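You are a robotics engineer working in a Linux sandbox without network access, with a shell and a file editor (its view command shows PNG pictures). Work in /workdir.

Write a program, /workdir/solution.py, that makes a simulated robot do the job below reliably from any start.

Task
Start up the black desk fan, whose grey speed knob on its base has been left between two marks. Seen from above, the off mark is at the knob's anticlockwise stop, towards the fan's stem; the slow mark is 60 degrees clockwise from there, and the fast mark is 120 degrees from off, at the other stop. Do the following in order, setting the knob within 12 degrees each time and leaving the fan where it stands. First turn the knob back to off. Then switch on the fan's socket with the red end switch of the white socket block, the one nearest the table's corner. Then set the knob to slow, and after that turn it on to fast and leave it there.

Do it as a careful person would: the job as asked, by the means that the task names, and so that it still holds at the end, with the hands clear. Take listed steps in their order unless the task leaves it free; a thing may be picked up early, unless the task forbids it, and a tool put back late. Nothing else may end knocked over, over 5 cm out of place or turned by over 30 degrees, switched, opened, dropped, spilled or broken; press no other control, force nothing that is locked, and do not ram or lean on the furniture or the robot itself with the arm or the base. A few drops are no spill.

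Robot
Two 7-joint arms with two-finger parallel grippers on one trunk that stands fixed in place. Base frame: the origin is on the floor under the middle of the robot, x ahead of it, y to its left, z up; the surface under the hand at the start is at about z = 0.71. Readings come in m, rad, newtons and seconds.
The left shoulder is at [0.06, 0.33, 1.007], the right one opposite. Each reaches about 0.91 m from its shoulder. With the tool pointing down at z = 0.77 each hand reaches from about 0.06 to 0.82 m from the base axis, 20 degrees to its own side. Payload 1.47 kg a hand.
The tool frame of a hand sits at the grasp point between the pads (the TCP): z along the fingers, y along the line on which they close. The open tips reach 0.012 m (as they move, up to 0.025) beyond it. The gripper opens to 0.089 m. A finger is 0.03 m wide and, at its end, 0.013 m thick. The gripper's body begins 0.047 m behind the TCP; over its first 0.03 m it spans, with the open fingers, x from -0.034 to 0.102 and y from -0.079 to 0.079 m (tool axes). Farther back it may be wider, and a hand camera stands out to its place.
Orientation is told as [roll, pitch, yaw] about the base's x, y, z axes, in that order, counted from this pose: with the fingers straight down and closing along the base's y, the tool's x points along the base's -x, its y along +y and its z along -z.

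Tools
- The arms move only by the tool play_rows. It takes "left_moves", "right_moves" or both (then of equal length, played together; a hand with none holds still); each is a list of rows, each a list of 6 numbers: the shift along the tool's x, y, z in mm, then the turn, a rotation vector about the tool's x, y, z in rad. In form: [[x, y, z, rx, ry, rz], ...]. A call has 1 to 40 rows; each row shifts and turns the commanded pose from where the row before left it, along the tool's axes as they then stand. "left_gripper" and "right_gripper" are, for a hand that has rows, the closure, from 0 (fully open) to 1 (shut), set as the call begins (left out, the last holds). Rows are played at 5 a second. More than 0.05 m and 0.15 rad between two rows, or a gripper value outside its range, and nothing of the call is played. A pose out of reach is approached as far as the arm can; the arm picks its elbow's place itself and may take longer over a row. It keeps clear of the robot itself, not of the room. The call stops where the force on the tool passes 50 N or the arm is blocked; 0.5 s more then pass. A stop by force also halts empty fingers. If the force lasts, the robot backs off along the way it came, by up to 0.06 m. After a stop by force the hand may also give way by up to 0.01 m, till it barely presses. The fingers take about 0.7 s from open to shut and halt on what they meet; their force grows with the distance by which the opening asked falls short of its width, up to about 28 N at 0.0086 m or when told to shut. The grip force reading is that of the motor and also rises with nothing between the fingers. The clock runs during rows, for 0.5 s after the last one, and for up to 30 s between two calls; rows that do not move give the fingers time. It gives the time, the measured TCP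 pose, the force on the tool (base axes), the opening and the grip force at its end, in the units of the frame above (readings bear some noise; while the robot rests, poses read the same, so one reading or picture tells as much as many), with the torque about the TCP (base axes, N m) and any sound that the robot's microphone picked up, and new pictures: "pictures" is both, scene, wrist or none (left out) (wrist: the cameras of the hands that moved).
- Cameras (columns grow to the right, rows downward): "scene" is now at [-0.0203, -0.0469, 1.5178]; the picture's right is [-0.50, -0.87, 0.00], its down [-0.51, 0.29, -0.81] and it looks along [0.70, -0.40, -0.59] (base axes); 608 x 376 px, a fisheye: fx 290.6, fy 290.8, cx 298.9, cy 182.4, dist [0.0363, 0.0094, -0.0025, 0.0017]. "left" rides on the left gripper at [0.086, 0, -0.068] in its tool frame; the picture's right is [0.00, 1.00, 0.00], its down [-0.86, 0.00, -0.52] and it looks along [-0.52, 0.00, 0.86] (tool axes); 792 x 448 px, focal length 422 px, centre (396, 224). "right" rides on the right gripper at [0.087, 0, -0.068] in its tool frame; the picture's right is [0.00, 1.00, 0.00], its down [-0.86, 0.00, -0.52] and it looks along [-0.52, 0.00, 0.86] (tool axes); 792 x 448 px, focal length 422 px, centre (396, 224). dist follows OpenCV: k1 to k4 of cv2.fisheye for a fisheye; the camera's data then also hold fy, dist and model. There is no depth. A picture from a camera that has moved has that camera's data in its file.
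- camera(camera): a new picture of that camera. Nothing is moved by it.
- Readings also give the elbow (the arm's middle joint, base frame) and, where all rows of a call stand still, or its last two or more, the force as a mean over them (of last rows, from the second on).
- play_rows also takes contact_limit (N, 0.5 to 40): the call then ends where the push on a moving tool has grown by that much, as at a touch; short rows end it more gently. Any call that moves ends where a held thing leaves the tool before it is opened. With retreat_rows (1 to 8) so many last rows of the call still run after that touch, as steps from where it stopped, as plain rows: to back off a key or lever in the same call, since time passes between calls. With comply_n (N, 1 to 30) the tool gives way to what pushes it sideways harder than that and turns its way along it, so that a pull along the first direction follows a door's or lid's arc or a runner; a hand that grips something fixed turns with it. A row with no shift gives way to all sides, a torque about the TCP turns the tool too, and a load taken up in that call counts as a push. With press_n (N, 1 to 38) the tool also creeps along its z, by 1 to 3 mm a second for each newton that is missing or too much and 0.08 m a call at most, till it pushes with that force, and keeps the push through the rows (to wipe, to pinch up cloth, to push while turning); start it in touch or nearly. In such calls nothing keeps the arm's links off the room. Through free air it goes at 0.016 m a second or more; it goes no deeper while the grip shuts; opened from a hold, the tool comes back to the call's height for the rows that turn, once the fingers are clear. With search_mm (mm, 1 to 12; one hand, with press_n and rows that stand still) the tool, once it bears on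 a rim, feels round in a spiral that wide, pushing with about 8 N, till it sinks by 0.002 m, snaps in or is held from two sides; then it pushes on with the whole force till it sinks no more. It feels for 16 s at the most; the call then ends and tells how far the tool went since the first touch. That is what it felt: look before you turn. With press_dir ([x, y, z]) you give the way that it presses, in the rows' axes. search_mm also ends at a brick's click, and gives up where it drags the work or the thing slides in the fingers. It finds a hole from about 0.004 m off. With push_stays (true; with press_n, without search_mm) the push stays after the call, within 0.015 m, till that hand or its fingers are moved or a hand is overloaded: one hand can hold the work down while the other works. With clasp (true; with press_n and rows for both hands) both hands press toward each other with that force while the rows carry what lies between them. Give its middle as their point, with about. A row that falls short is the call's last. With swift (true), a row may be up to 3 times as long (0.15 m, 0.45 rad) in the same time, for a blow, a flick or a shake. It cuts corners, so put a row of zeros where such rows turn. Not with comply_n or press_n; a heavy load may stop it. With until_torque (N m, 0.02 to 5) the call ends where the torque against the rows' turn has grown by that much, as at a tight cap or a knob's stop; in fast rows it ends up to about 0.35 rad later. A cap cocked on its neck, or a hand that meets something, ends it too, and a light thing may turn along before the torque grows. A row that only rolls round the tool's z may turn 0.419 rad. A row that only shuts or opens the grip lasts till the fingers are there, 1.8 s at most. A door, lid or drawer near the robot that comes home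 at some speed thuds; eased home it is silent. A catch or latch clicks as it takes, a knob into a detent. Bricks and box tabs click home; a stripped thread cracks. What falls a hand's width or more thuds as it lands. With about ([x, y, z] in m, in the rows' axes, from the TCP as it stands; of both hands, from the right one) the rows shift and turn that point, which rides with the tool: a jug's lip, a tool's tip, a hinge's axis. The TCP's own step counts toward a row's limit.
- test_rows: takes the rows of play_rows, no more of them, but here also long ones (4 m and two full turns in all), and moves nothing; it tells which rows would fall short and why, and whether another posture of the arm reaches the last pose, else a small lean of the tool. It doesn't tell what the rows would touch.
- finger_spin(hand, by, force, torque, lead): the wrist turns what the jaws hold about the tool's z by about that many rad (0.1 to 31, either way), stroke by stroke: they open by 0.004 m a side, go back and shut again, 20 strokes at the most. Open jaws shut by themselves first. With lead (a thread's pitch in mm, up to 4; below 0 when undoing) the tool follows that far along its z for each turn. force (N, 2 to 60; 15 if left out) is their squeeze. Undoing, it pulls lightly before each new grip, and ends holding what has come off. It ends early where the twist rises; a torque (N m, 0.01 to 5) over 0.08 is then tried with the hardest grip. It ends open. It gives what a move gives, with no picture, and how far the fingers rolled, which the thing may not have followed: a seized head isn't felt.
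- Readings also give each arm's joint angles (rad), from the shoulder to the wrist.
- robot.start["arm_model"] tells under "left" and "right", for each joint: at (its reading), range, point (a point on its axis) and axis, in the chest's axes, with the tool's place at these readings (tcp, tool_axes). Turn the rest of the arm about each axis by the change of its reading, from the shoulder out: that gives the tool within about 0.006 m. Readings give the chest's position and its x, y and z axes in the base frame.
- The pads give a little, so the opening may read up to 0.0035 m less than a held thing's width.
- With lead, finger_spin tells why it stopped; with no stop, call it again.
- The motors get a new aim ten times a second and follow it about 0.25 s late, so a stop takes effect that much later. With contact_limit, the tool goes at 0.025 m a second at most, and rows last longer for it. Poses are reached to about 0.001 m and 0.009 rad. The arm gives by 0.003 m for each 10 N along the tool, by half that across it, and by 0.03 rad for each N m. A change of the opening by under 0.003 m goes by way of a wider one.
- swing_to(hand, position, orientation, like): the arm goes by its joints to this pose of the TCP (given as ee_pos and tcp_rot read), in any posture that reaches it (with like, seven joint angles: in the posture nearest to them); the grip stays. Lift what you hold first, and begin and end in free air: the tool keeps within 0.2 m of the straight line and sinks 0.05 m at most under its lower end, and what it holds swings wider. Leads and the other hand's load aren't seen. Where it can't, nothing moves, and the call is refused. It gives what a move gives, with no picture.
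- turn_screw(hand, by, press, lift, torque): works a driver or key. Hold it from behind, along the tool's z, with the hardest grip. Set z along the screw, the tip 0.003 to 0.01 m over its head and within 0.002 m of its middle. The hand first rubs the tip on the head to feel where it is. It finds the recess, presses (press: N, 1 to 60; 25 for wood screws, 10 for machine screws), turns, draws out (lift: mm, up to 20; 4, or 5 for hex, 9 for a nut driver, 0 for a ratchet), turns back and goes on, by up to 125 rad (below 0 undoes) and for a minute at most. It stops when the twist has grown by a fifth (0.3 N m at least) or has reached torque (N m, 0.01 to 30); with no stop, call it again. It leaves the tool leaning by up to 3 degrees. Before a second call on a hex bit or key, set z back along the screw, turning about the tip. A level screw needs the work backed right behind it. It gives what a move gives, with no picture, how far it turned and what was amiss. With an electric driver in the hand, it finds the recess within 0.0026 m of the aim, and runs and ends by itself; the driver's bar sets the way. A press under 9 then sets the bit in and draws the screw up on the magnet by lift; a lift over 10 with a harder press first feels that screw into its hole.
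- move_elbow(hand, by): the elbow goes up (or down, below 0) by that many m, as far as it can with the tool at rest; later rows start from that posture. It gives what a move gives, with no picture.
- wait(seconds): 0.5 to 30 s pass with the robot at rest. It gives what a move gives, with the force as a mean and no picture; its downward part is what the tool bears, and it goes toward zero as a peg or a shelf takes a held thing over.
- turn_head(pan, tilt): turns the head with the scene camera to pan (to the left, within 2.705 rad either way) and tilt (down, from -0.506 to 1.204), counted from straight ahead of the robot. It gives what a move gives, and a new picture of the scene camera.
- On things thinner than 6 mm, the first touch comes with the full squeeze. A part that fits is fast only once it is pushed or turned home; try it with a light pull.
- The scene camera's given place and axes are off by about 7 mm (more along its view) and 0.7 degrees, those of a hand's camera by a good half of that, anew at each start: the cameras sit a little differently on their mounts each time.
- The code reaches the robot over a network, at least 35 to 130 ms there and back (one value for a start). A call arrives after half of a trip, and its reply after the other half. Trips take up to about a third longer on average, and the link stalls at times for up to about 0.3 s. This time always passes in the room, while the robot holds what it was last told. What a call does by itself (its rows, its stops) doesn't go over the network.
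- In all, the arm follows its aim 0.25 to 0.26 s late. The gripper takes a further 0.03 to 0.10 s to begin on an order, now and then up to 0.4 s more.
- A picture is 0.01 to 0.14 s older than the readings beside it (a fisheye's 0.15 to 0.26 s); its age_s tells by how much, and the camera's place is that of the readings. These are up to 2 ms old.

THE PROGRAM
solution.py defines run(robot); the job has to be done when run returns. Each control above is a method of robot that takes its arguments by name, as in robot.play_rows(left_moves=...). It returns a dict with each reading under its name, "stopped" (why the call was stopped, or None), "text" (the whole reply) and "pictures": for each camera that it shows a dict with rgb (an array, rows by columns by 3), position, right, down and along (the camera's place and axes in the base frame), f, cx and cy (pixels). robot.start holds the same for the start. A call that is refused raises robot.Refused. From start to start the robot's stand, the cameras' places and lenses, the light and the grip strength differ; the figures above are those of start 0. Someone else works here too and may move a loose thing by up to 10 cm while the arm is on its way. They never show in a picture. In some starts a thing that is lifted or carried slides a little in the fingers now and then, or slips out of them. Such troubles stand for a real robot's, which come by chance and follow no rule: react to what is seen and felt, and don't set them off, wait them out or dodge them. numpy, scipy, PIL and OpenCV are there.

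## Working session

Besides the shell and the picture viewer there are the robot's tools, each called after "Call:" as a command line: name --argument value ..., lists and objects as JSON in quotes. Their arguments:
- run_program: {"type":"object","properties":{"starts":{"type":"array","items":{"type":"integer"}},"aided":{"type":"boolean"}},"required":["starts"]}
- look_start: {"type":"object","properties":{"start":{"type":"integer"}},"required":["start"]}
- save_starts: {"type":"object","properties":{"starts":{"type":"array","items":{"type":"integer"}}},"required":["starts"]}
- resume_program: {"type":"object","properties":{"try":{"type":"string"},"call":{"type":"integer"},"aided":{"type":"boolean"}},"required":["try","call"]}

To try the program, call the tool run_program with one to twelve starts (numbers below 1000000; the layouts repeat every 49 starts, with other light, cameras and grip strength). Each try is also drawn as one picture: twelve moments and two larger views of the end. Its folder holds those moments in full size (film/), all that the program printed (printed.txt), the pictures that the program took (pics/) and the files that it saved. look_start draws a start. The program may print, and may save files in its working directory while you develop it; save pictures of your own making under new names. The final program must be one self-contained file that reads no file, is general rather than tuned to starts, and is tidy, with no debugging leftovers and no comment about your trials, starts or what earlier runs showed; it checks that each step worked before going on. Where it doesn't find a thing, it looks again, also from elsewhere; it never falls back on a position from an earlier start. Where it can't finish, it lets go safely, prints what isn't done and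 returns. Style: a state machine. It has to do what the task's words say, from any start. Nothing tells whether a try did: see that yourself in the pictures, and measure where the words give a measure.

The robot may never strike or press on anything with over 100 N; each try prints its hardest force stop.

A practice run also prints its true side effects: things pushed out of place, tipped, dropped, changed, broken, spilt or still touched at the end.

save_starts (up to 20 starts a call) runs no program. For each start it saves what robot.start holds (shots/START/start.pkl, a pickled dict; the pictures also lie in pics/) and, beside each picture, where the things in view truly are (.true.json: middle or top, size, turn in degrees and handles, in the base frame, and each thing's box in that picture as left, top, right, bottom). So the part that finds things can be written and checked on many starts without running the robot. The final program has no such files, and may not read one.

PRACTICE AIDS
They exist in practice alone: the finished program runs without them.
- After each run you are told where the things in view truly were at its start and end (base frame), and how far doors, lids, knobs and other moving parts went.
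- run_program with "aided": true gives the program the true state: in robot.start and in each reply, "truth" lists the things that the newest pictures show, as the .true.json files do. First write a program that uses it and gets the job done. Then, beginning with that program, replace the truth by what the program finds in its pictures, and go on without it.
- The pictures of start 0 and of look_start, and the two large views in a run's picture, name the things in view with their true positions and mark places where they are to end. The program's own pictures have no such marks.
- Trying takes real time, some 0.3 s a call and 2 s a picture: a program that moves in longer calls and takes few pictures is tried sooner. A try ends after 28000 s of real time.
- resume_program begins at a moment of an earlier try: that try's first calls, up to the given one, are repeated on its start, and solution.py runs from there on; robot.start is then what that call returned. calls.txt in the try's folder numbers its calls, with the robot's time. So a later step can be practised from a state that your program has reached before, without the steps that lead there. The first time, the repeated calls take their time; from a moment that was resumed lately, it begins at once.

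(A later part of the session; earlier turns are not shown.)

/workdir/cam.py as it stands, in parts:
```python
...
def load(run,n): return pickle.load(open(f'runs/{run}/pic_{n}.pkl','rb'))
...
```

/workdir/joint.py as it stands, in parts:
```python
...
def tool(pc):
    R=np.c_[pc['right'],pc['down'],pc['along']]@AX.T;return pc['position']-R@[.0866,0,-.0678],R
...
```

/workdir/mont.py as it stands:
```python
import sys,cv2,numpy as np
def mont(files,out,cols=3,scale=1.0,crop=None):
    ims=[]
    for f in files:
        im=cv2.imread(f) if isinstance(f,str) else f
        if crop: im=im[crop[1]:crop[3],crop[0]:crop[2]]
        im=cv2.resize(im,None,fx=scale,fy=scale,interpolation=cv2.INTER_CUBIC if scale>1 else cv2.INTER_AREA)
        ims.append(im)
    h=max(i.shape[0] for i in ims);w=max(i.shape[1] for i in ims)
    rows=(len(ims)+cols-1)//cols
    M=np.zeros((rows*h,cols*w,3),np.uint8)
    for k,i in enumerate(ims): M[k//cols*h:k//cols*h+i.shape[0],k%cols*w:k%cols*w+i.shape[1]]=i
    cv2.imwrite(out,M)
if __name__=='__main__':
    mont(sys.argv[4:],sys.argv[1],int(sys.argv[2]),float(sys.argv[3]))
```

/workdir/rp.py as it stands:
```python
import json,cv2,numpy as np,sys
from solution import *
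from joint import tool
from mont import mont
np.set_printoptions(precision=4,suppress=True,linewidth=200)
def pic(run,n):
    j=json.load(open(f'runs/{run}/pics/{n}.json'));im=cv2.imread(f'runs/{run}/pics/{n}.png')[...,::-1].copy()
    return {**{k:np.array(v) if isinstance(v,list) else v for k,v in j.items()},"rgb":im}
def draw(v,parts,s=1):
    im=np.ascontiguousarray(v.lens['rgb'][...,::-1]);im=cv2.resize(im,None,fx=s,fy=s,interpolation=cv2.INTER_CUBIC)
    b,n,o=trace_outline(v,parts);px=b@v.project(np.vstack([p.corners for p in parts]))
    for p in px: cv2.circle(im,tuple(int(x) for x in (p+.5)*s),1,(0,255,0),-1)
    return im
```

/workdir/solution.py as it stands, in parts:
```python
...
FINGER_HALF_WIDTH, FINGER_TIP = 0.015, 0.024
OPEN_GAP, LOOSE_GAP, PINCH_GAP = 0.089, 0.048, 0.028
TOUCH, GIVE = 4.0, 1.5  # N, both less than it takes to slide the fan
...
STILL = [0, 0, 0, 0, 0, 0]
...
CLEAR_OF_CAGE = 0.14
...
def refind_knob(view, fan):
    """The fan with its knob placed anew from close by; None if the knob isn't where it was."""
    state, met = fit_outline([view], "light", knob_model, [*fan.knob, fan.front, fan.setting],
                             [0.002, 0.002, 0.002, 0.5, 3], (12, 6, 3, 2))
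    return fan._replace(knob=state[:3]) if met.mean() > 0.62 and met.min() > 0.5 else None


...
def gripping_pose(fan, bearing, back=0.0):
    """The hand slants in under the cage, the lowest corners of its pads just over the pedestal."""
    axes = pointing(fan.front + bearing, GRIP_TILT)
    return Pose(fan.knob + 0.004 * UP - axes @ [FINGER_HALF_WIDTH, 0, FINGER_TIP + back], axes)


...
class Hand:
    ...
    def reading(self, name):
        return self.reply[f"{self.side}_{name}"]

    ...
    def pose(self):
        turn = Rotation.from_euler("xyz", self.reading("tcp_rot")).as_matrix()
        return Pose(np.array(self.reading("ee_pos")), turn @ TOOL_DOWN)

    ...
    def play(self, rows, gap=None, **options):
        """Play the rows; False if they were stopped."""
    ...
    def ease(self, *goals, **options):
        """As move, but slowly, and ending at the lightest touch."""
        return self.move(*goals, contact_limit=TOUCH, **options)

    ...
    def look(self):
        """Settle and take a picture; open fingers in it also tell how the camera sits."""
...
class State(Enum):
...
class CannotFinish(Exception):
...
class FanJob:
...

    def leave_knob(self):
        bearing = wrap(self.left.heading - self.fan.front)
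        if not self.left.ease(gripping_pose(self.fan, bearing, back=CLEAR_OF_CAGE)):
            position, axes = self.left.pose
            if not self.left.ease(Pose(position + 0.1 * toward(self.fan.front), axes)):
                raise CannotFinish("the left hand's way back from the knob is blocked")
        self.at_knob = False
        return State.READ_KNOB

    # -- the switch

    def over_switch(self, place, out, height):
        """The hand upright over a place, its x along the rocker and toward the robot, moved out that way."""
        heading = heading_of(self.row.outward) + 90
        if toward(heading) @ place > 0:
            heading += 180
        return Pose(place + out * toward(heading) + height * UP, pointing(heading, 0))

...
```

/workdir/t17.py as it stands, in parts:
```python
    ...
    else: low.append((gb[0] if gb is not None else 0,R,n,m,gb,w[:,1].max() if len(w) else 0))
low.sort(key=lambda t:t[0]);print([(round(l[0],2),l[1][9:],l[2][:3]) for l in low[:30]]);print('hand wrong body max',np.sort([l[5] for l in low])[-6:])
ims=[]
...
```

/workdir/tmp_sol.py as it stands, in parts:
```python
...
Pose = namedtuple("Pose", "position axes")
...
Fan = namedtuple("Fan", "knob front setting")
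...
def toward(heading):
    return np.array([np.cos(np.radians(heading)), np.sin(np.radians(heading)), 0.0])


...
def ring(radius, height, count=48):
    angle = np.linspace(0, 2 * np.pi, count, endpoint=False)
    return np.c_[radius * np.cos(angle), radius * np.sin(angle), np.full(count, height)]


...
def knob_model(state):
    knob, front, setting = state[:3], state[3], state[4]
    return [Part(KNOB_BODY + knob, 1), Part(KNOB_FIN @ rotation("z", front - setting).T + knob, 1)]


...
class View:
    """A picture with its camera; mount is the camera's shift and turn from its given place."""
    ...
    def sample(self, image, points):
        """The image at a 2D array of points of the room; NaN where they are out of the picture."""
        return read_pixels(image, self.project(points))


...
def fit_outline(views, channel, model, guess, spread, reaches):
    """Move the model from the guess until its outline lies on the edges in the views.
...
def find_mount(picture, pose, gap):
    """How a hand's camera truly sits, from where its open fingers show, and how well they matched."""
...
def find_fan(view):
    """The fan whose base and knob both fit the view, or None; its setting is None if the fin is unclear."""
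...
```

View /workdir/o_close.png

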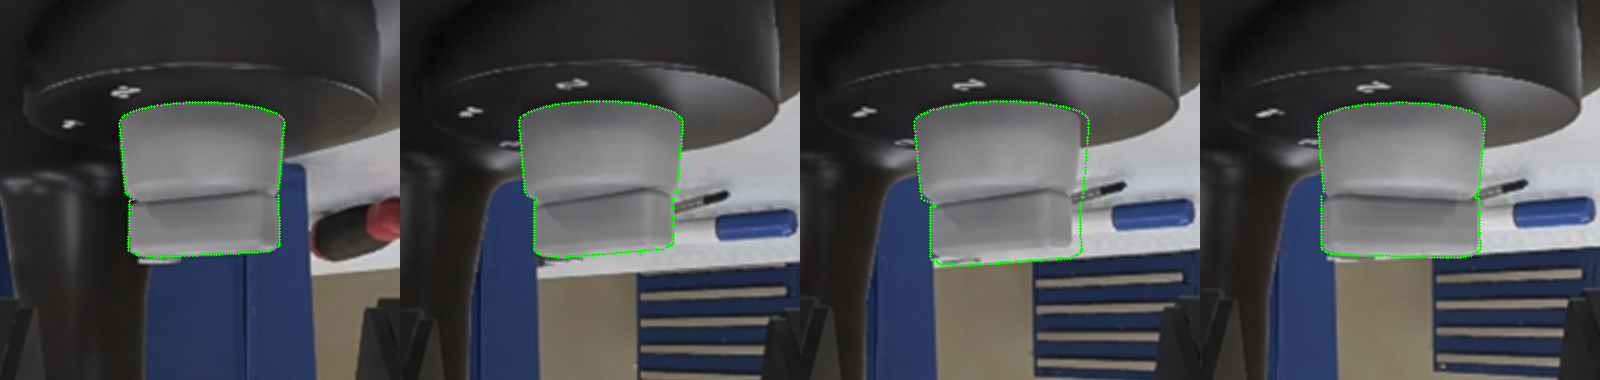

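```bash
cd /workdir && cat > t21.py <<'E'
from rp import *
import glob,os,sys,pickle
from multiprocessing import Pool
def one(R):
    L=sorted(os.path.basename(f)[:-4] for f in glob.glob(f'runs/{R}/pics/*_left.png'))[1:]
    p=pic(R,L[0]);m,q=find_mount(p,Pose(*tool(p)),.089);out=[];f=None
    for n in L[1:]:
        p=pic(R,n)
        if p['position'][2]<.80: out.append((R,n,m,tuple(f)))
        else: f=find_fan(View(p,m))
    return out
Rs=[os.path.basename(r) for a in sys.argv[1:] for r in sorted(glob.glob(f'runs/{a}_*'))]
with Pool(os.cpu_count()) as P: pickle.dump(sum(P.map(one,Rs),[]),open('close.pkl','wb'))
E
OMP_NUM_THREADS=1 python3 t21.py 011 012 015 016 017
cat > t22.py <<'E'
from rp import *
import os,pickle
from multiprocessing import Pool
D=pickle.load(open('close.pkl','rb'))
def fit(v,f,kind,reach):
    ch='light'
    if kind!='light':
        c=np.median(v.sample(v.rgb,[f.knob+ring(0.008,0.012)])[0],axis=0)
        d=np.linalg.norm(v.rgb-c,axis=2)
        v.like={'lin':lambda:1-d,'sq':lambda:1/(1+(d/0.3)**2)}[kind]().astype(np.float32);ch='like'
    return fit_outline([v],ch,knob_model,[*f.knob,f.front,f.setting],[.002]*3+[.5,3],reach)
def one(job):
    i,kind,reach=job;R,n,m,f=D[i];f=Fan(*f);v=View(pic(R,n),m);rng=np.random.default_rng(i)
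    K=np.array([np.round((f.knob[0]-.78)/.05)*.05+.7797,np.round((f.knob[1]-.0055)/.05)*.05+.0055,.746]);T=[];W=[]
    for j in range(5):
        st,met=fit(v,f._replace(knob=f.knob+(rng.normal(0,.001,3) if j else 0)),kind,reach);T.append([*(st[:3]-K)*1000,np.linalg.norm(st[:3]-K)*1000,met.mean(),met.min()])
    for j in range(10):
        o=toward(rng.uniform(0,360))*rng.uniform(.005,.1 if j%2 else .035)
        st,met=fit(v,f._replace(knob=f.knob+o),kind,reach);W.append([np.linalg.norm(st[:3]-K)*1000,met.mean(),met.min()])
    return T,W
with Pool(os.cpu_count()) as P:
    for kind,reach in(('light',(12,6,3,2)),('lin',(12,6,3,2)),('sq',(12,6,3,2)),('sq',(8,4,2,2))):
        r=P.map(one,[(i,kind,reach) for i in range(len(D))]);T=np.vstack([x[0] for x in r]);W=np.vstack([x[1] for x in r]);W=W[W[:,0]>4]
        print(kind,reach,len(T),'bias',T[:,:3].mean(0).round(2),'sd',T[:,:3].std(0).round(2),'worst err',np.sort(T[:,3])[-4:].round(1),'\n   true mean',np.sort(T[:,4])[:5].round(2),'true min',np.sort(T[:,5])[:5].round(2),'| wrong mean',np.sort(W[:,1])[-5:].round(2),'wrong min',np.sort(W[:,2])[-5:].round(2))
E
OMP_NUM_THREADS=1 python3 t22.py
```

```text
light (12, 6, 3, 2) 485 bias [0.1  0.13 0.3 ] sd [0.6  0.63 0.32] worst err [6.7 6.9 6.9 7. ] 
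   true mean [0.65 0.65 0.65 0.65 0.65] true min [0.47 0.47 0.47 0.47 0.47] | wrong mean [0.57 0.57 0.57 0.57 0.58] wrong min [0.47 0.49 0.49 0.5  0.5 ]
lin (12, 6, 3, 2) 485 bias [-0.23  0.63  0.47] sd [0.58 0.53 0.29] worst err [2.7 2.7 3.5 5.9] 
   true mean [0.6  0.73 0.74 0.75 0.75] true min [0.52 0.55 0.56 0.56 0.56] | wrong mean [0.79 0.81 0.82 0.82 0.84] wrong min [0.7  0.74 0.75 0.76 0.8 ]
sq (12, 6, 3, 2) 485 bias [0.15 0.08 0.41] sd [0.63 0.65 0.31] worst err [3.9 6.4 6.5 6.6] 
   true mean [0.68 0.69 0.69 0.72 0.73] true min [0.51 0.52 0.53 0.53 0.54] | wrong mean [0.81 0.82 0.84 0.86 0.88] wrong min [0.72 0.72 0.74 0.8  0.84]
sq (8, 4, 2, 2) 485 bias [0.19 0.05 0.39] sd [0.54 0.56 0.3 ] worst err [2.3 2.3 2.4 3.9] 
   true mean [0.56 0.66 0.67 0.69 0.7 ] true min [0.41 0.42 0.43 0.44 0.49] | wrong mean [0.76 0.83 0.84 0.85 0.87] wrong min [0.69 0.75 0.77 0.79 0.83]
```

```bash
cd /workdir && python3 - <<'E'
t=open('t22.py').read()
a=t.index("def fit(");b=t.index("def one(")
t=t[:a]+'''def body_model(state):
    body,fin=knob_model(state);return [body,fin._replace(contrast=0)]
def fit(v,f,kind,reach):
    g=[*f.knob,f.front,f.setting];kind,s=kind;sp=[s]*3+[.5,3]
    if kind=='all': st,met=fit_outline([v],'light',knob_model,g,sp,reach);return st,met
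    st,met=fit_outline([v],'light',body_model,g,sp,reach)
    if kind=='body': return st,met[[0,0]]
    return fit_outline([v],'light',knob_model,st,sp,(2,2))
'''+t[b:]
t=t.replace("(('light',(12,6,3,2)),('lin',(12,6,3,2)),('sq',(12,6,3,2)),('sq',(8,4,2,2)))","((('all',.001),(12,6,3,2)),(('all',.001),(8,4,2,2)),(('body',.002),(12,6,3,2)),(('body',.001),(12,6,3,2)),(('two',.002),(12,6,3)),(('two',.001),(12,6,3)))")
t=t.replace("met.mean(),met.min()])\n    for","met.mean(),met[0]])\n    for").replace("met.mean(),met.min()])\n    return","met.mean(),met[0]])\n    return").replace("true min","true body").replace("wrong min","wrong body")
open('t23.py','w').write(t)
E
OMP_NUM_THREADS=1 python3 t23.py
```

```text
('all', 0.001) (12, 6, 3, 2) 485 bias [0.12 0.1  0.29] sd [0.45 0.38 0.26] worst err [1.4 1.4 1.4 1.6] 
   true mean [0.61 0.61 0.61 0.62 0.62] true body [0.71 0.72 0.72 0.73 0.73] | wrong mean [0.55 0.55 0.56 0.57 0.57] wrong body [0.7  0.71 0.71 0.72 0.72]
('all', 0.001) (8, 4, 2, 2) 485 bias [0.12 0.11 0.29] sd [0.45 0.41 0.39] worst err [1.6 2.1 3.  6.5] 
   true mean [0.37 0.4  0.49 0.61 0.61] true body [0.25 0.26 0.56 0.71 0.72] | wrong mean [0.54 0.56 0.57 0.57 0.59] wrong body [0.67 0.71 0.71 0.73 0.73]
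('body', 0.002) (12, 6, 3, 2) 485 bias [0.06 0.32 0.34] sd [0.45 0.52 0.36] worst err [1.8 1.8 1.8 7.1] 
   true mean [0.61 0.73 0.73 0.73 0.73] true body [0.61 0.73 0.73 0.73 0.73] | wrong mean [0.75 0.76 0.76 0.79 0.8 ] wrong body [0.75 0.76 0.76 0.79 0.8 ]
('body', 0.001) (12, 6, 3, 2) 485 bias [0.04 0.28 0.34] sd [0.5  0.58 0.4 ] worst err [2.2 2.3 2.7 6.5] 
   true mean [0.53 0.72 0.72 0.73 0.73] true body [0.53 0.72 0.72 0.73 0.73] | wrong mean [0.74 0.74 0.76 0.77 0.77] wrong body [0.74 0.74 0.76 0.77 0.77]
('two', 0.002) (12, 6, 3) 485 bias [0.15 0.08 0.27] sd [0.46 0.42 0.35] worst err [1.2 1.2 1.3 7.1] 
   true mean [0.43 0.61 0.61 0.61 0.61] true body [0.61 0.72 0.72 0.72 0.72] | wrong mean [0.55 0.56 0.56 0.56 0.57] wrong body [0.74 0.74 0.75 0.75 0.75]
('two', 0.001) (12, 6, 3) 485 bias [0.13 0.11 0.28] sd [0.44 0.4  0.37] worst err [1.3 1.3 1.5 6.5] 
   true mean [0.42 0.61 0.61 0.61 0.62] true body [0.59 0.72 0.72 0.73 0.73] | wrong mean [0.55 0.55 0.56 0.56 0.57] wrong body [0.73 0.73 0.73 0.74 0.75]
```

```bash
cd /workdir && python3 - <<'E'
s=open('solution.py').read()
a='''                             [0.002, 0.002, 0.002, 0.5, 3], (12, 6, 3, 2))
    return fan._replace(knob=state[:3]) if met.mean() > 0.62 and met.min() > 0.5 else None'''
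b='''                             [0.001, 0.001, 0.001, 0.5, 3], (12, 6, 3, 2))
    return fan._replace(knob=state[:3]) if met.mean() > 0.5 else None'''
assert s.count(a)==1
open('solution.py','w').write(s.replace(a,b))
E
cp solution.py sol_v5.py; cat > inject4.py <<'E'


class Shaken(FanJob):
    """Development only: falsifies the knob's place after the close look."""
    def __init__(self, robot):
        super().__init__(robot)
        self.rng = np.random.default_rng(int(np.sum(robot.start["pictures"]["scene"]["rgb"][::7, ::7].astype(np.int64))))
        self.done = set()

    def count_visit(self, state):
        if self.left.reply["stopped"]:
            print(f"   touch before {state.name}")
        if state is State.REACH_KNOB:
            print(f"   reach: reads {self.fan.setting:.0f} at {self.fan.knob.round(4)} front {self.fan.front:.1f}")
        if state is State.STROKE and len(self.steps) not in self.done:
            self.done.add(len(self.steps))
            shift = toward(self.rng.uniform(0, 360)) * self.rng.uniform(0.008, 0.03)
            print("   INJECT", shift.round(3))
            self.fan = self.fan._replace(knob=self.fan.knob + shift)
        super().count_visit(state)


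def run(robot):
    Shaken(robot).run()
E
cat sol_v5.py inject4.py > solution.py
```

```text
(no output)
```

Call:
run_program --starts '[4102,4103,4104]' --aided true

```text
start 4102: the program ran to its end; ended at 63 s after 26 calls; force stops 0; side effects: fan dial is still touched; picture: runs/018_start4102/film.png
truly, at the start (base frame, m): desk fan speed dial middle [0.83, 0.005, 0.757], turned to 30.0 degrees (shut 0.0, open 120.0); fourth socket switch middle [0.395, 0.0, 0.75], turned to -10.0 degrees (shut -10.0, open 10.0); desk fan plug middle [0.465, 0.0, 0.758], turned 90.0 degrees; second socket switch middle [0.395, -0.18, 0.75], turned to -10.0 degrees (shut -10.0, open 10.0); glue gun plug middle [0.465, -0.18, 0.758], turned 90.0 degrees; third socket switch middle [0.395, -0.09, 0.75], turned to -10.0 degrees (shut -10.0, open 10.0); laptop adapter plug middle [0.465, -0.09, 0.758], turned 90.0 degrees; first socket switch middle [0.395, -0.27, 0.75], turned to -10.0 degrees (shut -10.0, open 10.0); soldering iron plug middle [0.465, -0.27, 0.758], turned 90.0 degrees; desk fan vanes middle [0.83, -0.023, 0.975], turned to 0.3 degrees (shut 0.0, open 180.0); desk fan cord middle [0.673, -0.08, 0.749]
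truly, at the end (base frame, m): desk fan speed dial middle [0.83, 0.005, 0.757], turned to 45.0 degrees (shut 0.0, open 120.0); fourth socket switch middle [0.395, 0.0, 0.75], turned to -10.0 degrees (shut -10.0, open 10.0); desk fan middle [0.83, -0.065, 0.909], turned -180.0 degrees; desk fan cord middle [0.673, -0.08, 0.749]; desk fan vanes middle [0.83, -0.023, 0.975], turned to 0.3 degrees (shut 0.0, open 180.0); pen pot middle [1.09, 0.0, 0.759], turned 90.0 degrees; parts bin middle [0.87, -0.24, 0.772], turned 90.0 degrees; soldering iron plug middle [0.465, -0.27, 0.758], turned 90.0 degrees; first socket switch middle [0.395, -0.27, 0.75], turned to -10.0 degrees (shut -10.0, open 10.0); glue gun plug middle [0.465, -0.18, 0.758], turned 90.0 degrees; second socket switch middle [0.395, -0.18, 0.75], turned to -10.0 degrees (shut -10.0, open 10.0); desk fan plug middle [0.465, 0.0, 0.758], turned 90.0 degrees; cross screwdriver middle [1.09, -0.22, 0.725], turned 100.0 degrees; laptop adapter plug middle [0.465, -0.09, 0.758], turned 90.0 degrees; third socket switch middle [0.395, -0.09, 0.75], turned to -10.0 degrees (shut -10.0, open 10.0); marker pen middle [1.16, -0.2, 0.719], turned 85.0 degrees
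truly, parts that move: desk fan speed dial turns from 0 (shut) to 120 (open) degrees: 30 at the start, 0 to 45 on the way, 45 at the end; fourth socket switch turns from -10 (shut) to 10 (open) degrees: -10 at the start, -10 to -10 on the way, -10 at the end; second socket switch turns from -10 (shut) to 10 (open) degrees: -10 at the start, -10 to -10 on the way, -10 at the end; third socket switch turns from -10 (shut) to 10 (open) degrees: -10 at the start, -10 to -10 on the way, -10 at the end; first socket switch turns from -10 (shut) to 10 (open) degrees: -10 at the start, -10 to -10 on the way, -10 at the end; desk fan vanes turns from 0 (shut) to 180 (open) degrees: 0.3 at the start, 0.3 to 0.3 on the way, 0.3 at the end
   reach: reads 30 at [0.8299 0.0055 0.7471] front 90.6
   INJECT [ 0.004 -0.014  0.   ]
Stopping: the left hand's way back from the knob is blocked
   touch before CLEAR
Stopping: the left hand's way back from the knob is blocked
Not done: turn the knob to off
Not done: switch on the fan's socket
Not done: set the knob to slow
Not done: turn the knob on to fast

start 4103: the program ran to its end; ended at 263 s after 107 calls; force stops 0; side effects: none; picture: runs/018_start4103/film.png
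truly, at the start (base frame, m): desk fan speed dial middle [0.78, 0.006, 0.757], turned to 30.0 degrees (shut 0.0, open 120.0); fourth socket switch middle [0.345, 0.0, 0.75], turned to -10.0 degrees (shut -10.0, open 10.0); glue gun plug middle [0.415, -0.18, 0.758], turned 90.0 degrees; soldering iron plug middle [0.415, -0.27, 0.758], turned 90.0 degrees; desk fan plug middle [0.415, 0.0, 0.758], turned 90.0 degrees; laptop adapter plug middle [0.415, -0.09, 0.758], turned 90.0 degrees; second socket switch middle [0.345, -0.18, 0.75], turned to -10.0 degrees (shut -10.0, open 10.0); first socket switch middle [0.345, -0.27, 0.75], turned to -10.0 degrees (shut -10.0, open 10.0); third socket switch middle [0.345, -0.09, 0.75], turned to -10.0 degrees (shut -10.0, open 10.0); desk fan cord middle [0.623, -0.08, 0.749]; desk fan vanes middle [0.78, -0.023, 0.975], turned to 0.3 degrees (shut 0.0, open 180.0)
truly, at the end (base frame, m): desk fan speed dial middle [0.78, 0.006, 0.757], turned to 120.0 degrees (shut 0.0, open 120.0); fourth socket switch middle [0.343, 0.0, 0.75], turned to 10.0 degrees (shut -10.0, open 10.0); soldering iron plug middle [0.415, -0.27, 0.758], turned 90.0 degrees; first socket switch middle [0.345, -0.27, 0.75], turned to -10.0 degrees (shut -10.0, open 10.0); glue gun plug middle [0.415, -0.18, 0.758], turned 90.0 degrees; second socket switch middle [0.345, -0.18, 0.75], turned to -10.0 degrees (shut -10.0, open 10.0); laptop adapter plug middle [0.415, -0.09, 0.758], turned 90.0 degrees; third socket switch middle [0.345, -0.09, 0.75], turned to -10.0 degrees (shut -10.0, open 10.0); solder reel middle [0.6, -0.5, 0.724], turned 90.0 degrees; glue gun cord middle [0.456, -0.596, 0.717]
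truly, parts that move: desk fan speed dial turns from 0 (shut) to 120 (open) degrees: 30 at the start, 0 to 120 on the way, 120 at the end; fourth socket switch turns from -10 (shut) to 10 (open) degrees: -10 at the start, -10 to 10 on the way, 10 at the end; second socket switch turns from -10 (shut) to 10 (open) degrees: -10 at the start, -10 to -10 on the way, -10 at the end; first socket switch turns from -10 (shut) to 10 (open) degrees: -10 at the start, -10 to -10 on the way, -10 at the end; third socket switch turns from -10 (shut) to 10 (open) degrees: -10 at the start, -10 to -10 on the way, -10 at the end; desk fan vanes turns from 0 (shut) to 180 (open) degrees: 0.3 at the start, 0.3 to 165990 on the way, 165990 at the end
   reach: reads 30 at [0.7804 0.0058 0.7449] front 90.0
   INJECT [-0.021 -0.01   0.   ]
   touch before LEAVE_KNOB
   reach: reads 31 at [0.7803 0.006  0.7448] front 90.2
Done: turn the knob to off (it reads 1 degrees)
Done: switch on the fan's socket (its I end is down)
   reach: reads 0 at [0.7804 0.0059 0.745 ] front 89.8
   INJECT [-0.019 -0.01   0.   ]
   touch before LEAVE_KNOB
   reach: reads 9 at [0.7798 0.0061 0.7454] front 89.9
Done: set the knob to slow (it reads 59 degrees)
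   reach: reads 60 at [0.7796 0.0061 0.745 ] front 90.2
   INJECT [-0.009 -0.014  0.   ]
   touch before LEAVE_KNOB
   reach: reads 92 at [0.7799 0.0059 0.745 ] front 90.1
Done: turn the knob on to fast (it reads 118 degrees)

start 4104: the program ran to its end; ended at 249 s after 107 calls; force stops 0; side effects: none; picture: runs/018_start4104/film.png
truly, at the start (base frame, m): desk fan speed dial middle [0.73, 0.006, 0.757], turned to 30.0 degrees (shut 0.0, open 120.0); fourth socket switch middle [0.295, 0.0, 0.75], turned to -10.0 degrees (shut -10.0, open 10.0); glue gun plug middle [0.365, -0.18, 0.758], turned 90.0 degrees; laptop adapter plug middle [0.365, -0.09, 0.758], turned 90.0 degrees; soldering iron plug middle [0.365, -0.27, 0.758], turned 90.0 degrees; desk fan plug middle [0.365, 0.0, 0.758], turned 90.0 degrees; desk fan vanes middle [0.73, -0.023, 0.975], turned to 0.3 degrees (shut 0.0, open 180.0); second socket switch middle [0.295, -0.18, 0.75], turned to -10.0 degrees (shut -10.0, open 10.0); desk fan cord middle [0.573, -0.08, 0.749]; third socket switch middle [0.295, -0.09, 0.75], turned to -10.0 degrees (shut -10.0, open 10.0); first socket switch middle [0.295, -0.27, 0.75], turned to -10.0 degrees (shut -10.0, open 10.0); desk fan middle [0.73, -0.065, 0.909], turned 180.0 degrees; parts bin middle [0.77, -0.24, 0.772], turned 90.0 degrees
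truly, at the end (base frame, m): desk fan speed dial middle [0.73, 0.006, 0.757], turned to 119.8 degrees (shut 0.0, open 120.0); fourth socket switch middle [0.293, 0.0, 0.75], turned to 10.0 degrees (shut -10.0, open 10.0); soldering iron plug middle [0.365, -0.27, 0.758], turned 90.0 degrees; first socket switch middle [0.295, -0.27, 0.75], turned to -10.0 degrees (shut -10.0, open 10.0); glue gun plug middle [0.365, -0.18, 0.758], turned 90.0 degrees; second socket switch middle [0.295, -0.18, 0.75], turned to -10.0 degrees (shut -10.0, open 10.0); laptop adapter plug middle [0.365, -0.09, 0.758], turned 90.0 degrees; solder reel middle [0.55, -0.5, 0.724], turned 90.0 degrees; third socket switch middle [0.295, -0.09, 0.75], turned to -10.0 degrees (shut -10.0, open 10.0); glue gun cord middle [0.406, -0.596, 0.717]; laptop adapter cord middle [0.615, -0.522, 0.717]; desk fan cord middle [0.573, -0.08, 0.749]
truly, parts that move: desk fan speed dial turns from 0 (shut) to 120 (open) degrees: 30 at the start, -0 to 119.8 on the way, 119.8 at the end; fourth socket switch turns from -10 (shut) to 10 (open) degrees: -10 at the start, -10 to 10 on the way, 10 at the end; desk fan vanes turns from 0 (shut) to 180 (open) degrees: 0.3 at the start, 0.3 to 154997 on the way, 154997 at the end; second socket switch turns from -10 (shut) to 10 (open) degrees: -10 at the start, -10 to -10 on the way, -10 at the end; third socket switch turns from -10 (shut) to 10 (open) degrees: -10 at the start, -10 to -10 on the way, -10 at the end; first socket switch turns from -10 (shut) to 10 (open) degrees: -10 at the start, -10 to -10 on the way, -10 at the end
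   reach: reads 29 at [0.7293 0.0055 0.747 ] front 90.2
   INJECT [0.01  0.007 0.   ]
   touch before LEAVE_KNOB
   reach: reads 37 at [0.7294 0.0055 0.747 ] front 90.4
Done: turn the knob to off (it reads 0 degrees)
Done: switch on the fan's socket (its I end is down)
   reach: reads -0 at [0.7295 0.0054 0.7468] front 90.2
   INJECT [ 0.015 -0.006  0.   ]
   reach: reads 20 at [0.7296 0.0053 0.7468] front 90.2
Done: set the knob to slow (it reads 60 degrees)
   reach: reads 60 at [0.7293 0.0053 0.7468] front 90.4
   INJECT [-0.007 -0.014  0.   ]
   touch before LEAVE_KNOB
   reach: reads 87 at [0.7294 0.0053 0.747 ] front 90.4
Done: turn the knob on to fast (it reads 118 degrees)
```

```bash
cd /workdir && sed -n 12,30p runs/018_start4102/calls.txt | tr '\n' ';'; ls runs/018_start4102/film; python3 -c "
import cv2
im=cv2.imread('runs/018_start4102/film.png');print(im.shape);cv2.imwrite('o_end.png',im[602:])"
cat > inject5.py <<'E'


def run(robot):
    np.set_printoptions(precision=4, suppress=True)
    hand = Hand(robot, "left")
    print(hand.pose.position, round(hand.heading, 1), hand.reading("ft_force"), hand.reading("finger_gap"), robot.start["stopped"])
    fan = Fan(np.array([0.834, -0.0085, 0.7471]), 90.6, 30)
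    print("falsified grip", gripping_pose(fan, hand.heading - 90.6).position, "true grip", gripping_pose(fan._replace(knob=np.array([0.83, 0.0055, 0.7471])), hand.heading - 90.6).position)
    position, axes = hand.pose
    print(hand.ease(Pose(position - CLEAR_OF_CAGE * axes[:, 2], axes)), hand.pose.position, hand.reading("ft_force"), hand.reply["stopped"])
E
cat sol_v5.py inject5.py > solution.py
```

```text
12 41.1 s play_rows;13 41.8 s play_rows;14 45.1 s play_rows;15 46.9 s play_rows;16 48.8 s play_rows;17 49.8 s play_rows;18 51.6 s play_rows;19 53.9 s play_rows;20 55.8 s play_rows;21 56.8 s play_rows;22 57.8 s play_rows;23 59.6 s play_rows;24 60.4 s play_rows;25 61.7 s play_rows;26 62.9 s play_rows;00_0s.png
01_5s.png
02_10s.png
03_10s.png
04_22s.png
05_33s.png
06_41s.png
07_47s.png
08_54s.png
09_54s.png
10_60s.png
11_63s.png
(1000, 1280, 3)
```

View /workdir/o_end.png

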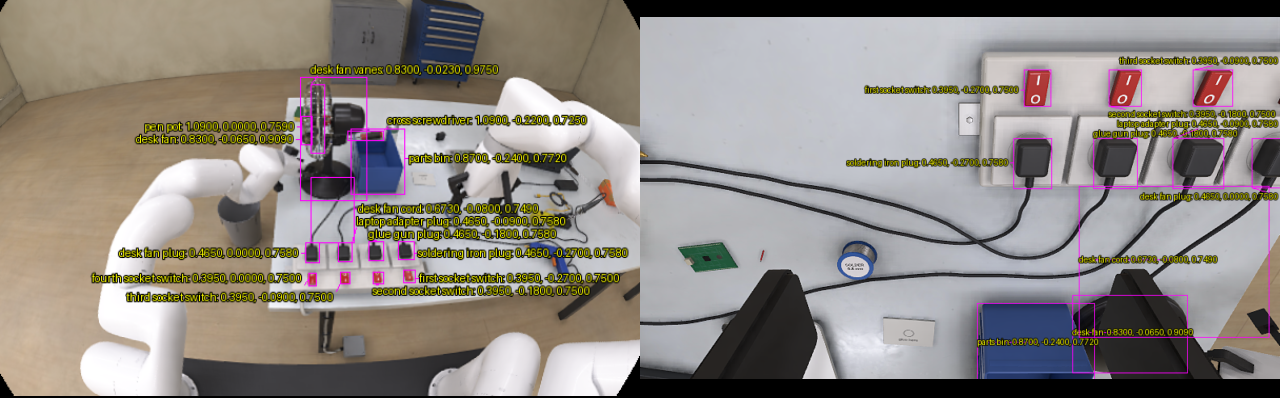

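Call:
resume_program --try "018_start4102" --call 21 --aided true

```text
start 4102: the program ran to its end; ended at 57 s after 1 calls; force stops 0; side effects: fan is still touched; picture: runs/019_start4102/film.png
truly, at the start (base frame, m): desk fan speed dial middle [0.83, 0.005, 0.757], turned to 30.0 degrees (shut 0.0, open 120.0); fourth socket switch middle [0.395, 0.0, 0.75], turned to -10.0 degrees (shut -10.0, open 10.0); desk fan plug middle [0.465, 0.0, 0.758], turned 90.0 degrees; second socket switch middle [0.395, -0.18, 0.75], turned to -10.0 degrees (shut -10.0, open 10.0); glue gun plug middle [0.465, -0.18, 0.758], turned 90.0 degrees; third socket switch middle [0.395, -0.09, 0.75], turned to -10.0 degrees (shut -10.0, open 10.0); laptop adapter plug middle [0.465, -0.09, 0.758], turned 90.0 degrees; first socket switch middle [0.395, -0.27, 0.75], turned to -10.0 degrees (shut -10.0, open 10.0); soldering iron plug middle [0.465, -0.27, 0.758], turned 90.0 degrees; desk fan vanes middle [0.83, -0.023, 0.975], turned to 0.3 degrees (shut 0.0, open 180.0); desk fan cord middle [0.673, -0.08, 0.749]
truly, at the end (base frame, m): fourth socket switch middle [0.395, 0.0, 0.75], turned to -10.0 degrees (shut -10.0, open 10.0); desk fan middle [0.829, -0.065, 0.909], turned -180.0 degrees; desk fan cord middle [0.673, -0.08, 0.75]; desk fan vanes middle [0.829, -0.023, 0.975], turned to 0.3 degrees (shut 0.0, open 180.0); parts bin middle [0.87, -0.24, 0.772], turned 90.0 degrees; pen pot middle [1.09, 0.0, 0.759], turned 90.0 degrees; soldering iron plug middle [0.465, -0.27, 0.758], turned 90.0 degrees; first socket switch middle [0.395, -0.27, 0.75], turned to -10.0 degrees (shut -10.0, open 10.0); glue gun plug middle [0.465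, -0.18, 0.758], turned 90.0 degrees; second socket switch middle [0.395, -0.18, 0.75], turned to -10.0 degrees (shut -10.0, open 10.0); cross screwdriver middle [1.09, -0.22, 0.725], turned 100.0 degrees; desk fan plug middle [0.465, 0.0, 0.758], turned 90.0 degrees; laptop adapter plug middle [0.465, -0.09, 0.758], turned 90.0 degrees; third socket switch middle [0.395, -0.09, 0.75], turned to -10.0 degrees (shut -10.0, open 10.0); flux remover can middle [1.04, -0.34, 0.777], turned 90.0 degrees; glue gun cord middle [0.506, -0.597, 0.717]
truly, parts that move: desk fan speed dial turns from 0 (shut) to 120 (open) degrees: 30 at the start, 0 to 30 on the way, 0.1 at the end; fourth socket switch turns from -10 (shut) to 10 (open) degrees: -10 at the start, -10 to -10 on the way, -10 at the end; second socket switch turns from -10 (shut) to 10 (open) degrees: -10 at the start, -10 to -10 on the way, -10 at the end; third socket switch turns from -10 (shut) to 10 (open) degrees: -10 at the start, -10 to -10 on the way, -10 at the end; first socket switch turns from -10 (shut) to 10 (open) degrees: -10 at the start, -10 to -10 on the way, -10 at the end; desk fan vanes turns from 0 (shut) to 180 (open) degrees: 0.3 at the start, 0.3 to 0.3 on the way, 0.3 at the end
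[0.8315 0.0047 0.7779] 140.6 [0.9, 3.5, 0.6] 0.0483 None
falsified grip [ 0.8265 -0.0024  0.7777] true grip [0.8225 0.0116 0.7777]
False [0.8283 0.0046 0.7795] [0.6, 1.0, -0.7] stopped in row 1 (left hand): the force on the tool changed by as much as was asked; the commanded pose now lies on the row's line, as far along as the tool got
```

```bash
cd /workdir && cat > inject5.py <<'E'


def run(robot):
    np.set_printoptions(precision=4, suppress=True)
    hand = Hand(robot, "left")
    for _ in range(6):
        position, axes = hand.pose
        ok = hand.ease(Pose(position - CLEAR_OF_CAGE * axes[:, 2], axes), gap=LOOSE_GAP)
        print(ok, hand.pose.position, hand.reading("ft_force"))
        if ok:
            break
        hand.play([STILL] * 5, comply_n=GIVE)
        print("  gave way", hand.pose.position, round(hand.heading, 1), hand.reading("ft_force"))
E
cat sol_v5.py inject5.py > solution.py
```

```text
(no output)
```

Call:
resume_program --try "018_start4102" --call 21 --aided true

```text
start 4102: the program ran to its end; ended at 65 s after 3 calls; force stops 0; side effects: none; picture: runs/020_start4102/film.png
truly, at the start (base frame, m): desk fan speed dial middle [0.83, 0.005, 0.757], turned to 30.0 degrees (shut 0.0, open 120.0); fourth socket switch middle [0.395, 0.0, 0.75], turned to -10.0 degrees (shut -10.0, open 10.0); desk fan plug middle [0.465, 0.0, 0.758], turned 90.0 degrees; second socket switch middle [0.395, -0.18, 0.75], turned to -10.0 degrees (shut -10.0, open 10.0); glue gun plug middle [0.465, -0.18, 0.758], turned 90.0 degrees; third socket switch middle [0.395, -0.09, 0.75], turned to -10.0 degrees (shut -10.0, open 10.0); laptop adapter plug middle [0.465, -0.09, 0.758], turned 90.0 degrees; first socket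 switch middle [0.395, -0.27, 0.75], turned to -10.0 degrees (shut -10.0, open 10.0); soldering iron plug middle [0.465, -0.27, 0.758], turned 90.0 degrees; desk fan vanes middle [0.83, -0.023, 0.975], turned to 0.3 degrees (shut 0.0, open 180.0); desk fan cord middle [0.673, -0.08, 0.749]
truly, at the end (base frame, m): desk fan speed dial middle [0.829, 0.005, 0.757], turned to 0.0 degrees (shut 0.0, open 120.0); fourth socket switch middle [0.395, 0.0, 0.75], turned to -10.0 degrees (shut -10.0, open 10.0); desk fan middle [0.829, -0.065, 0.909], turned -180.0 degrees; desk fan vanes middle [0.829, -0.023, 0.975], turned to 0.3 degrees (shut 0.0, open 180.0); desk fan cord middle [0.673, -0.08, 0.75]; soldering iron plug middle [0.465, -0.27, 0.758], turned 90.0 degrees; desk fan plug middle [0.465, 0.0, 0.758], turned 90.0 degrees; first socket switch middle [0.395, -0.27, 0.75], turned to -10.0 degrees (shut -10.0, open 10.0); glue gun plug middle [0.465, -0.18, 0.758], turned 90.0 degrees; laptop adapter plug middle [0.465, -0.09, 0.758], turned 90.0 degrees; second socket switch middle [0.395, -0.18, 0.75], turned to -10.0 degrees (shut -10.0, open 10.0); parts bin middle [0.87, -0.24, 0.772], turned 90.0 degrees; pen pot middle [1.09, 0.0, 0.759], turned 90.0 degrees; third socket switch middle [0.395, -0.09, 0.75], turned to -10.0 degrees (shut -10.0, open 10.0); glue gun cord middle [0.506, -0.597, 0.717]; solder reel middle [0.65, -0.5, 0.724], turned 90.0 degrees
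truly, parts that move: desk fan speed dial turns from 0 (shut) to 120 (open) degrees: 30 at the start, 0 to 30 on the way, 0 at the end; fourth socket switch turns from -10 (shut) to 10 (open) degrees: -10 at the start, -10 to -10 on the way, -10 at the end; second socket switch turns from -10 (shut) to 10 (open) degrees: -10 at the start, -10 to -10 on the way, -10 at the end; third socket switch turns from -10 (shut) to 10 (open) degrees: -10 at the start, -10 to -10 on the way, -10 at the end; first socket switch turns from -10 (shut) to 10 (open) degrees: -10 at the start, -10 to -10 on the way, -10 at the end; desk fan vanes turns from 0 (shut) to 180 (open) degrees: 0.3 at the start, 0.3 to 0.3 on the way, 0.3 at the end
False [0.8283 0.0046 0.7795] [0.6, 1.0, -0.7]
  gave way [0.8286 0.0043 0.78  ] 140.1 [-0.3, 2.1, 1.2]
True [0.7447 0.0778 0.8643] [0.3, -0.6, -0.2]
```

```bash
cd /workdir && python3 - <<'E'
s=open('sol_v5.py').read()
old=s[s.index("    def leave_knob(self):"):s.index("    # -- the switch")]
new='''    def leave_knob(self):
        """Back straight out from under the cage; where the hand catches, give way and go on."""
        for _ in range(4):
            position, axes = self.left.pose
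            way_left = CLEAR_OF_CAGE + FINGER_TIP - (self.fan.knob - position) @ axes[:, 2]
            if self.left.ease(Pose(position - way_left * axes[:, 2], axes)):
                self.at_knob = False
                return State.READ_KNOB
            self.left.play([STILL] * 5, comply_n=GIVE)
        raise CannotFinish("the left hand's way back from the knob is blocked")

'''
open('sol_v6.py','w').write(s.replace(old,new))
E
cat sol_v6.py inject4.py > solution.py; python3 -c "import solution"
```

```text
(no output)
```

Call:
run_program --starts '[4102,4105,52206]' --aided true

```text
start 4102: the program ran to its end; ended at 256 s after 113 calls; force stops 0; side effects: none; picture: runs/021_start4102/film.png
truly, at the start (base frame, m): desk fan speed dial middle [0.83, 0.005, 0.757], turned to 30.0 degrees (shut 0.0, open 120.0); fourth socket switch middle [0.395, 0.0, 0.75], turned to -10.0 degrees (shut -10.0, open 10.0); desk fan plug middle [0.465, 0.0, 0.758], turned 90.0 degrees; second socket switch middle [0.395, -0.18, 0.75], turned to -10.0 degrees (shut -10.0, open 10.0); glue gun plug middle [0.465, -0.18, 0.758], turned 90.0 degrees; third socket switch middle [0.395, -0.09, 0.75], turned to -10.0 degrees (shut -10.0, open 10.0); laptop adapter plug middle [0.465, -0.09, 0.758], turned 90.0 degrees; first socket switch middle [0.395, -0.27, 0.75], turned to -10.0 degrees (shut -10.0, open 10.0); soldering iron plug middle [0.465, -0.27, 0.758], turned 90.0 degrees; desk fan vanes middle [0.83, -0.023, 0.975], turned to 0.3 degrees (shut 0.0, open 180.0); desk fan cord middle [0.673, -0.08, 0.749]
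truly, at the end (base frame, m): desk fan speed dial middle [0.83, 0.005, 0.757], turned to 119.9 degrees (shut 0.0, open 120.0); fourth socket switch middle [0.393, 0.0, 0.75], turned to 10.0 degrees (shut -10.0, open 10.0); soldering iron plug middle [0.465, -0.27, 0.758], turned 90.0 degrees; first socket switch middle [0.395, -0.27, 0.75], turned to -10.0 degrees (shut -10.0, open 10.0); glue gun plug middle [0.465, -0.18, 0.758], turned 90.0 degrees; second socket switch middle [0.395, -0.18, 0.75], turned to -10.0 degrees (shut -10.0, open 10.0); laptop adapter plug middle [0.465, -0.09, 0.758], turned 90.0 degrees; third socket switch middle [0.395, -0.09, 0.75], turned to -10.0 degrees (shut -10.0, open 10.0); glue gun cord middle [0.506, -0.597, 0.717]; solder reel middle [0.65, -0.5, 0.724], turned 90.0 degrees
truly, parts that move: desk fan speed dial turns from 0 (shut) to 120 (open) degrees: 30 at the start, -0 to 119.9 on the way, 119.9 at the end; fourth socket switch turns from -10 (shut) to 10 (open) degrees: -10 at the start, -10 to 10 on the way, 10 at the end; second socket switch turns from -10 (shut) to 10 (open) degrees: -10 at the start, -10 to -10 on the way, -10 at the end; third socket switch turns from -10 (shut) to 10 (open) degrees: -10 at the start, -10 to -10 on the way, -10 at the end; first socket switch turns from -10 (shut) to 10 (open) degrees: -10 at the start, -10 to -10 on the way, -10 at the end; desk fan vanes turns from 0 (shut) to 180 (open) degrees: 0.3 at the start, 0.3 to 235369 on the way, 235369 at the end
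   reach: reads 30 at [0.8297 0.0057 0.7472] front 90.5
   INJECT [ 0.004 -0.014  0.   ]
   touch before LEAVE_KNOB
   reach: reads 11 at [0.8299 0.0056 0.7472] front 90.4
Done: turn the knob to off (it reads 0 degrees)
Done: switch on the fan's socket (its I end is down)
   reach: reads -0 at [0.83   0.0058 0.7472] front 90.5
   INJECT [ 0.018 -0.014  0.   ]
   touch before LEAVE_KNOB
   reach: reads 0 at [0.83   0.0057 0.7472] front 90.4
Done: set the knob to slow (it reads 60 degrees)
   reach: reads 60 at [0.8301 0.0058 0.7472] front 90.5
   INJECT [ 0.007 -0.011  0.   ]
   touch before LEAVE_KNOB
   reach: reads 60 at [0.8296 0.0057 0.7472] front 90.5
Done: turn the knob on to fast (it reads 118 degrees)

start 4105: the program ran to its end; ended at 275 s after 122 calls; force stops 0; side effects: none; picture: runs/021_start4105/film.png
truly, at the start (base frame, m): desk fan speed dial middle [0.83, 0.006, 0.757], turned to 30.0 degrees (shut 0.0, open 120.0); fourth socket switch middle [0.395, 0.0, 0.75], turned to -10.0 degrees (shut -10.0, open 10.0); glue gun plug middle [0.465, -0.18, 0.758], turned 90.0 degrees; laptop adapter plug middle [0.465, -0.09, 0.758], turned 90.0 degrees; second socket switch middle [0.395, -0.18, 0.75], turned to -10.0 degrees (shut -10.0, open 10.0); third socket switch middle [0.395, -0.09, 0.75], turned to -10.0 degrees (shut -10.0, open 10.0); soldering iron plug middle [0.465, -0.27, 0.758], turned 90.0 degrees; first socket switch middle [0.395, -0.27, 0.75], turned to -10.0 degrees (shut -10.0, open 10.0); desk fan plug middle [0.465, 0.0, 0.758], turned 90.0 degrees; desk fan cord middle [0.673, -0.08, 0.749]; desk fan vanes middle [0.83, -0.023, 0.975], turned to 0.3 degrees (shut 0.0, open 180.0)
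truly, at the end (base frame, m): desk fan speed dial middle [0.83, 0.006, 0.757], turned to 120.0 degrees (shut 0.0, open 120.0); fourth socket switch middle [0.393, 0.0, 0.75], turned to 10.0 degrees (shut -10.0, open 10.0); soldering iron plug middle [0.465, -0.27, 0.758], turned 90.0 degrees; first socket switch middle [0.395, -0.27, 0.75], turned to -10.0 degrees (shut -10.0, open 10.0); glue gun plug middle [0.465, -0.18, 0.758], turned 90.0 degrees; second socket switch middle [0.395, -0.18, 0.75], turned to -10.0 degrees (shut -10.0, open 10.0); laptop adapter plug middle [0.465, -0.09, 0.758], turned 90.0 degrees; third socket switch middle [0.395, -0.09, 0.75], turned to -10.0 degrees (shut -10.0, open 10.0); glue gun cord middle [0.506, -0.596, 0.717]; solder reel middle [0.65, -0.5, 0.724], turned 90.0 degrees
truly, parts that move: desk fan speed dial turns from 0 (shut) to 120 (open) degrees: 30 at the start, -0 to 120 on the way, 120 at the end; fourth socket switch turns from -10 (shut) to 10 (open) degrees: -10 at the start, -10 to 10 on the way, 10 at the end; second socket switch turns from -10 (shut) to 10 (open) degrees: -10 at the start, -10 to -10 on the way, -10 at the end; third socket switch turns from -10 (shut) to 10 (open) degrees: -10 at the start, -10 to -10 on the way, -10 at the end; first socket switch turns from -10 (shut) to 10 (open) degrees: -10 at the start, -10 to -10 on the way, -10 at the end; desk fan vanes turns from 0 (shut) to 180 (open) degrees: 0.3 at the start, 0.3 to 296995 on the way, 296995 at the end
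   reach: reads 30 at [0.8297 0.0062 0.747 ] front 90.5
   INJECT [-0.02  -0.001  0.   ]
   touch before LEAVE_KNOB
   reach: reads 25 at [0.8296 0.0062 0.7472] front 90.6
Done: turn the knob to off (it reads 0 degrees)
Done: switch on the fan's socket (its I end is down)
   reach: reads 1 at [0.8298 0.0062 0.747 ] front 90.4
   INJECT [0.014 0.004 0.   ]
   touch before LEAVE_KNOB
   reach: reads 27 at [0.8297 0.0061 0.747 ] front 90.5
Done: set the knob to slow (it reads 60 degrees)
   reach: reads 60 at [0.8296 0.0063 0.7469] front 90.6
   INJECT [0.002 0.011 0.   ]
   reach: reads 60 at [0.8294 0.0063 0.7475] front 90.7
Done: turn the knob on to fast (it reads 118 degrees)

start 52206: the program ran to its end; ended at 289 s after 117 calls; force stops 0; side effects: none; picture: runs/021_start52206/film.png
truly, at the start (base frame, m): desk fan speed dial middle [0.78, -0.044, 0.757], turned to 30.0 degrees (shut 0.0, open 120.0); fourth socket switch middle [0.345, -0.05, 0.75], turned to -10.0 degrees (shut -10.0, open 10.0); desk fan plug middle [0.415, -0.05, 0.758], turned 90.0 degrees; glue gun plug middle [0.415, -0.23, 0.758], turned 90.0 degrees; laptop adapter plug middle [0.415, -0.14, 0.758], turned 90.0 degrees; soldering iron plug middle [0.415, -0.32, 0.758], turned 90.0 degrees; second socket switch middle [0.345, -0.23, 0.75], turned to -10.0 degrees (shut -10.0, open 10.0); third socket switch middle [0.345, -0.14, 0.75], turned to -10.0 degrees (shut -10.0, open 10.0); first socket switch middle [0.345, -0.32, 0.75], turned to -10.0 degrees (shut -10.0, open 10.0); desk fan vanes middle [0.78, -0.073, 0.975], turned to 0.3 degrees (shut 0.0, open 180.0); desk fan cord middle [0.623, -0.13, 0.749]
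truly, at the end (base frame, m): desk fan speed dial middle [0.779, -0.044, 0.757], turned to 120.0 degrees (shut 0.0, open 120.0); fourth socket switch middle [0.343, -0.05, 0.75], turned to 10.0 degrees (shut -10.0, open 10.0); soldering iron plug middle [0.415, -0.32, 0.758], turned 90.0 degrees; first socket switch middle [0.345, -0.32, 0.75], turned to -10.0 degrees (shut -10.0, open 10.0); glue gun plug middle [0.415, -0.23, 0.758], turned 90.0 degrees; second socket switch middle [0.345, -0.23, 0.75], turned to -10.0 degrees (shut -10.0, open 10.0); laptop adapter plug middle [0.415, -0.14, 0.758], turned 90.0 degrees; third socket switch middle [0.345, -0.14, 0.75], turned to -10.0 degrees (shut -10.0, open 10.0); desk fan plug middle [0.415, -0.05, 0.758], turned 90.0 degrees; solder reel middle [0.6, -0.55, 0.724], turned 90.0 degrees; desk fan cord middle [0.623, -0.13, 0.751]
truly, parts that move: desk fan speed dial turns from 0 (shut) to 120 (open) degrees: 30 at the start, -0 to 120 on the way, 120 at the end; fourth socket switch turns from -10 (shut) to 10 (open) degrees: -10 at the start, -10 to 10 on the way, 10 at the end; second socket switch turns from -10 (shut) to 10 (open) degrees: -10 at the start, -10 to -10 on the way, -10 at the end; third socket switch turns from -10 (shut) to 10 (open) degrees: -10 at the start, -10 to -10 on the way, -10 at the end; first socket switch turns from -10 (shut) to 10 (open) degrees: -10 at the start, -10 to -10 on the way, -10 at the end; desk fan vanes turns from 0 (shut) to 180 (open) degrees: 0.3 at the start, 0.3 to 284889 on the way, 284889 at the end
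   reach: reads 29 at [ 0.7792 -0.0445  0.7467] front 90.0
   INJECT [0.008 0.022 0.   ]
   reach: reads 58 at [ 0.78   -0.044   0.7469] front 89.5
Done: turn the knob to off (it reads 0 degrees)
Done: switch on the fan's socket (its I end is down)
   reach: reads -0 at [ 0.7804 -0.0444  0.7466] front 89.6
   INJECT [-0.004 -0.028  0.   ]
   touch before LEAVE_KNOB
   reach: reads -0 at [ 0.7786 -0.0436  0.7471] front 90.1
Done: set the knob to slow (it reads 60 degrees)
   reach: reads 59 at [ 0.7786 -0.0437  0.7468] front 90.2
   INJECT [-0.005 -0.029  0.   ]
   touch before LEAVE_KNOB
   reach: reads 104 at [ 0.7784 -0.0436  0.7468] front 90.1
Done: turn the knob on to fast (it reads 118 degrees)
```

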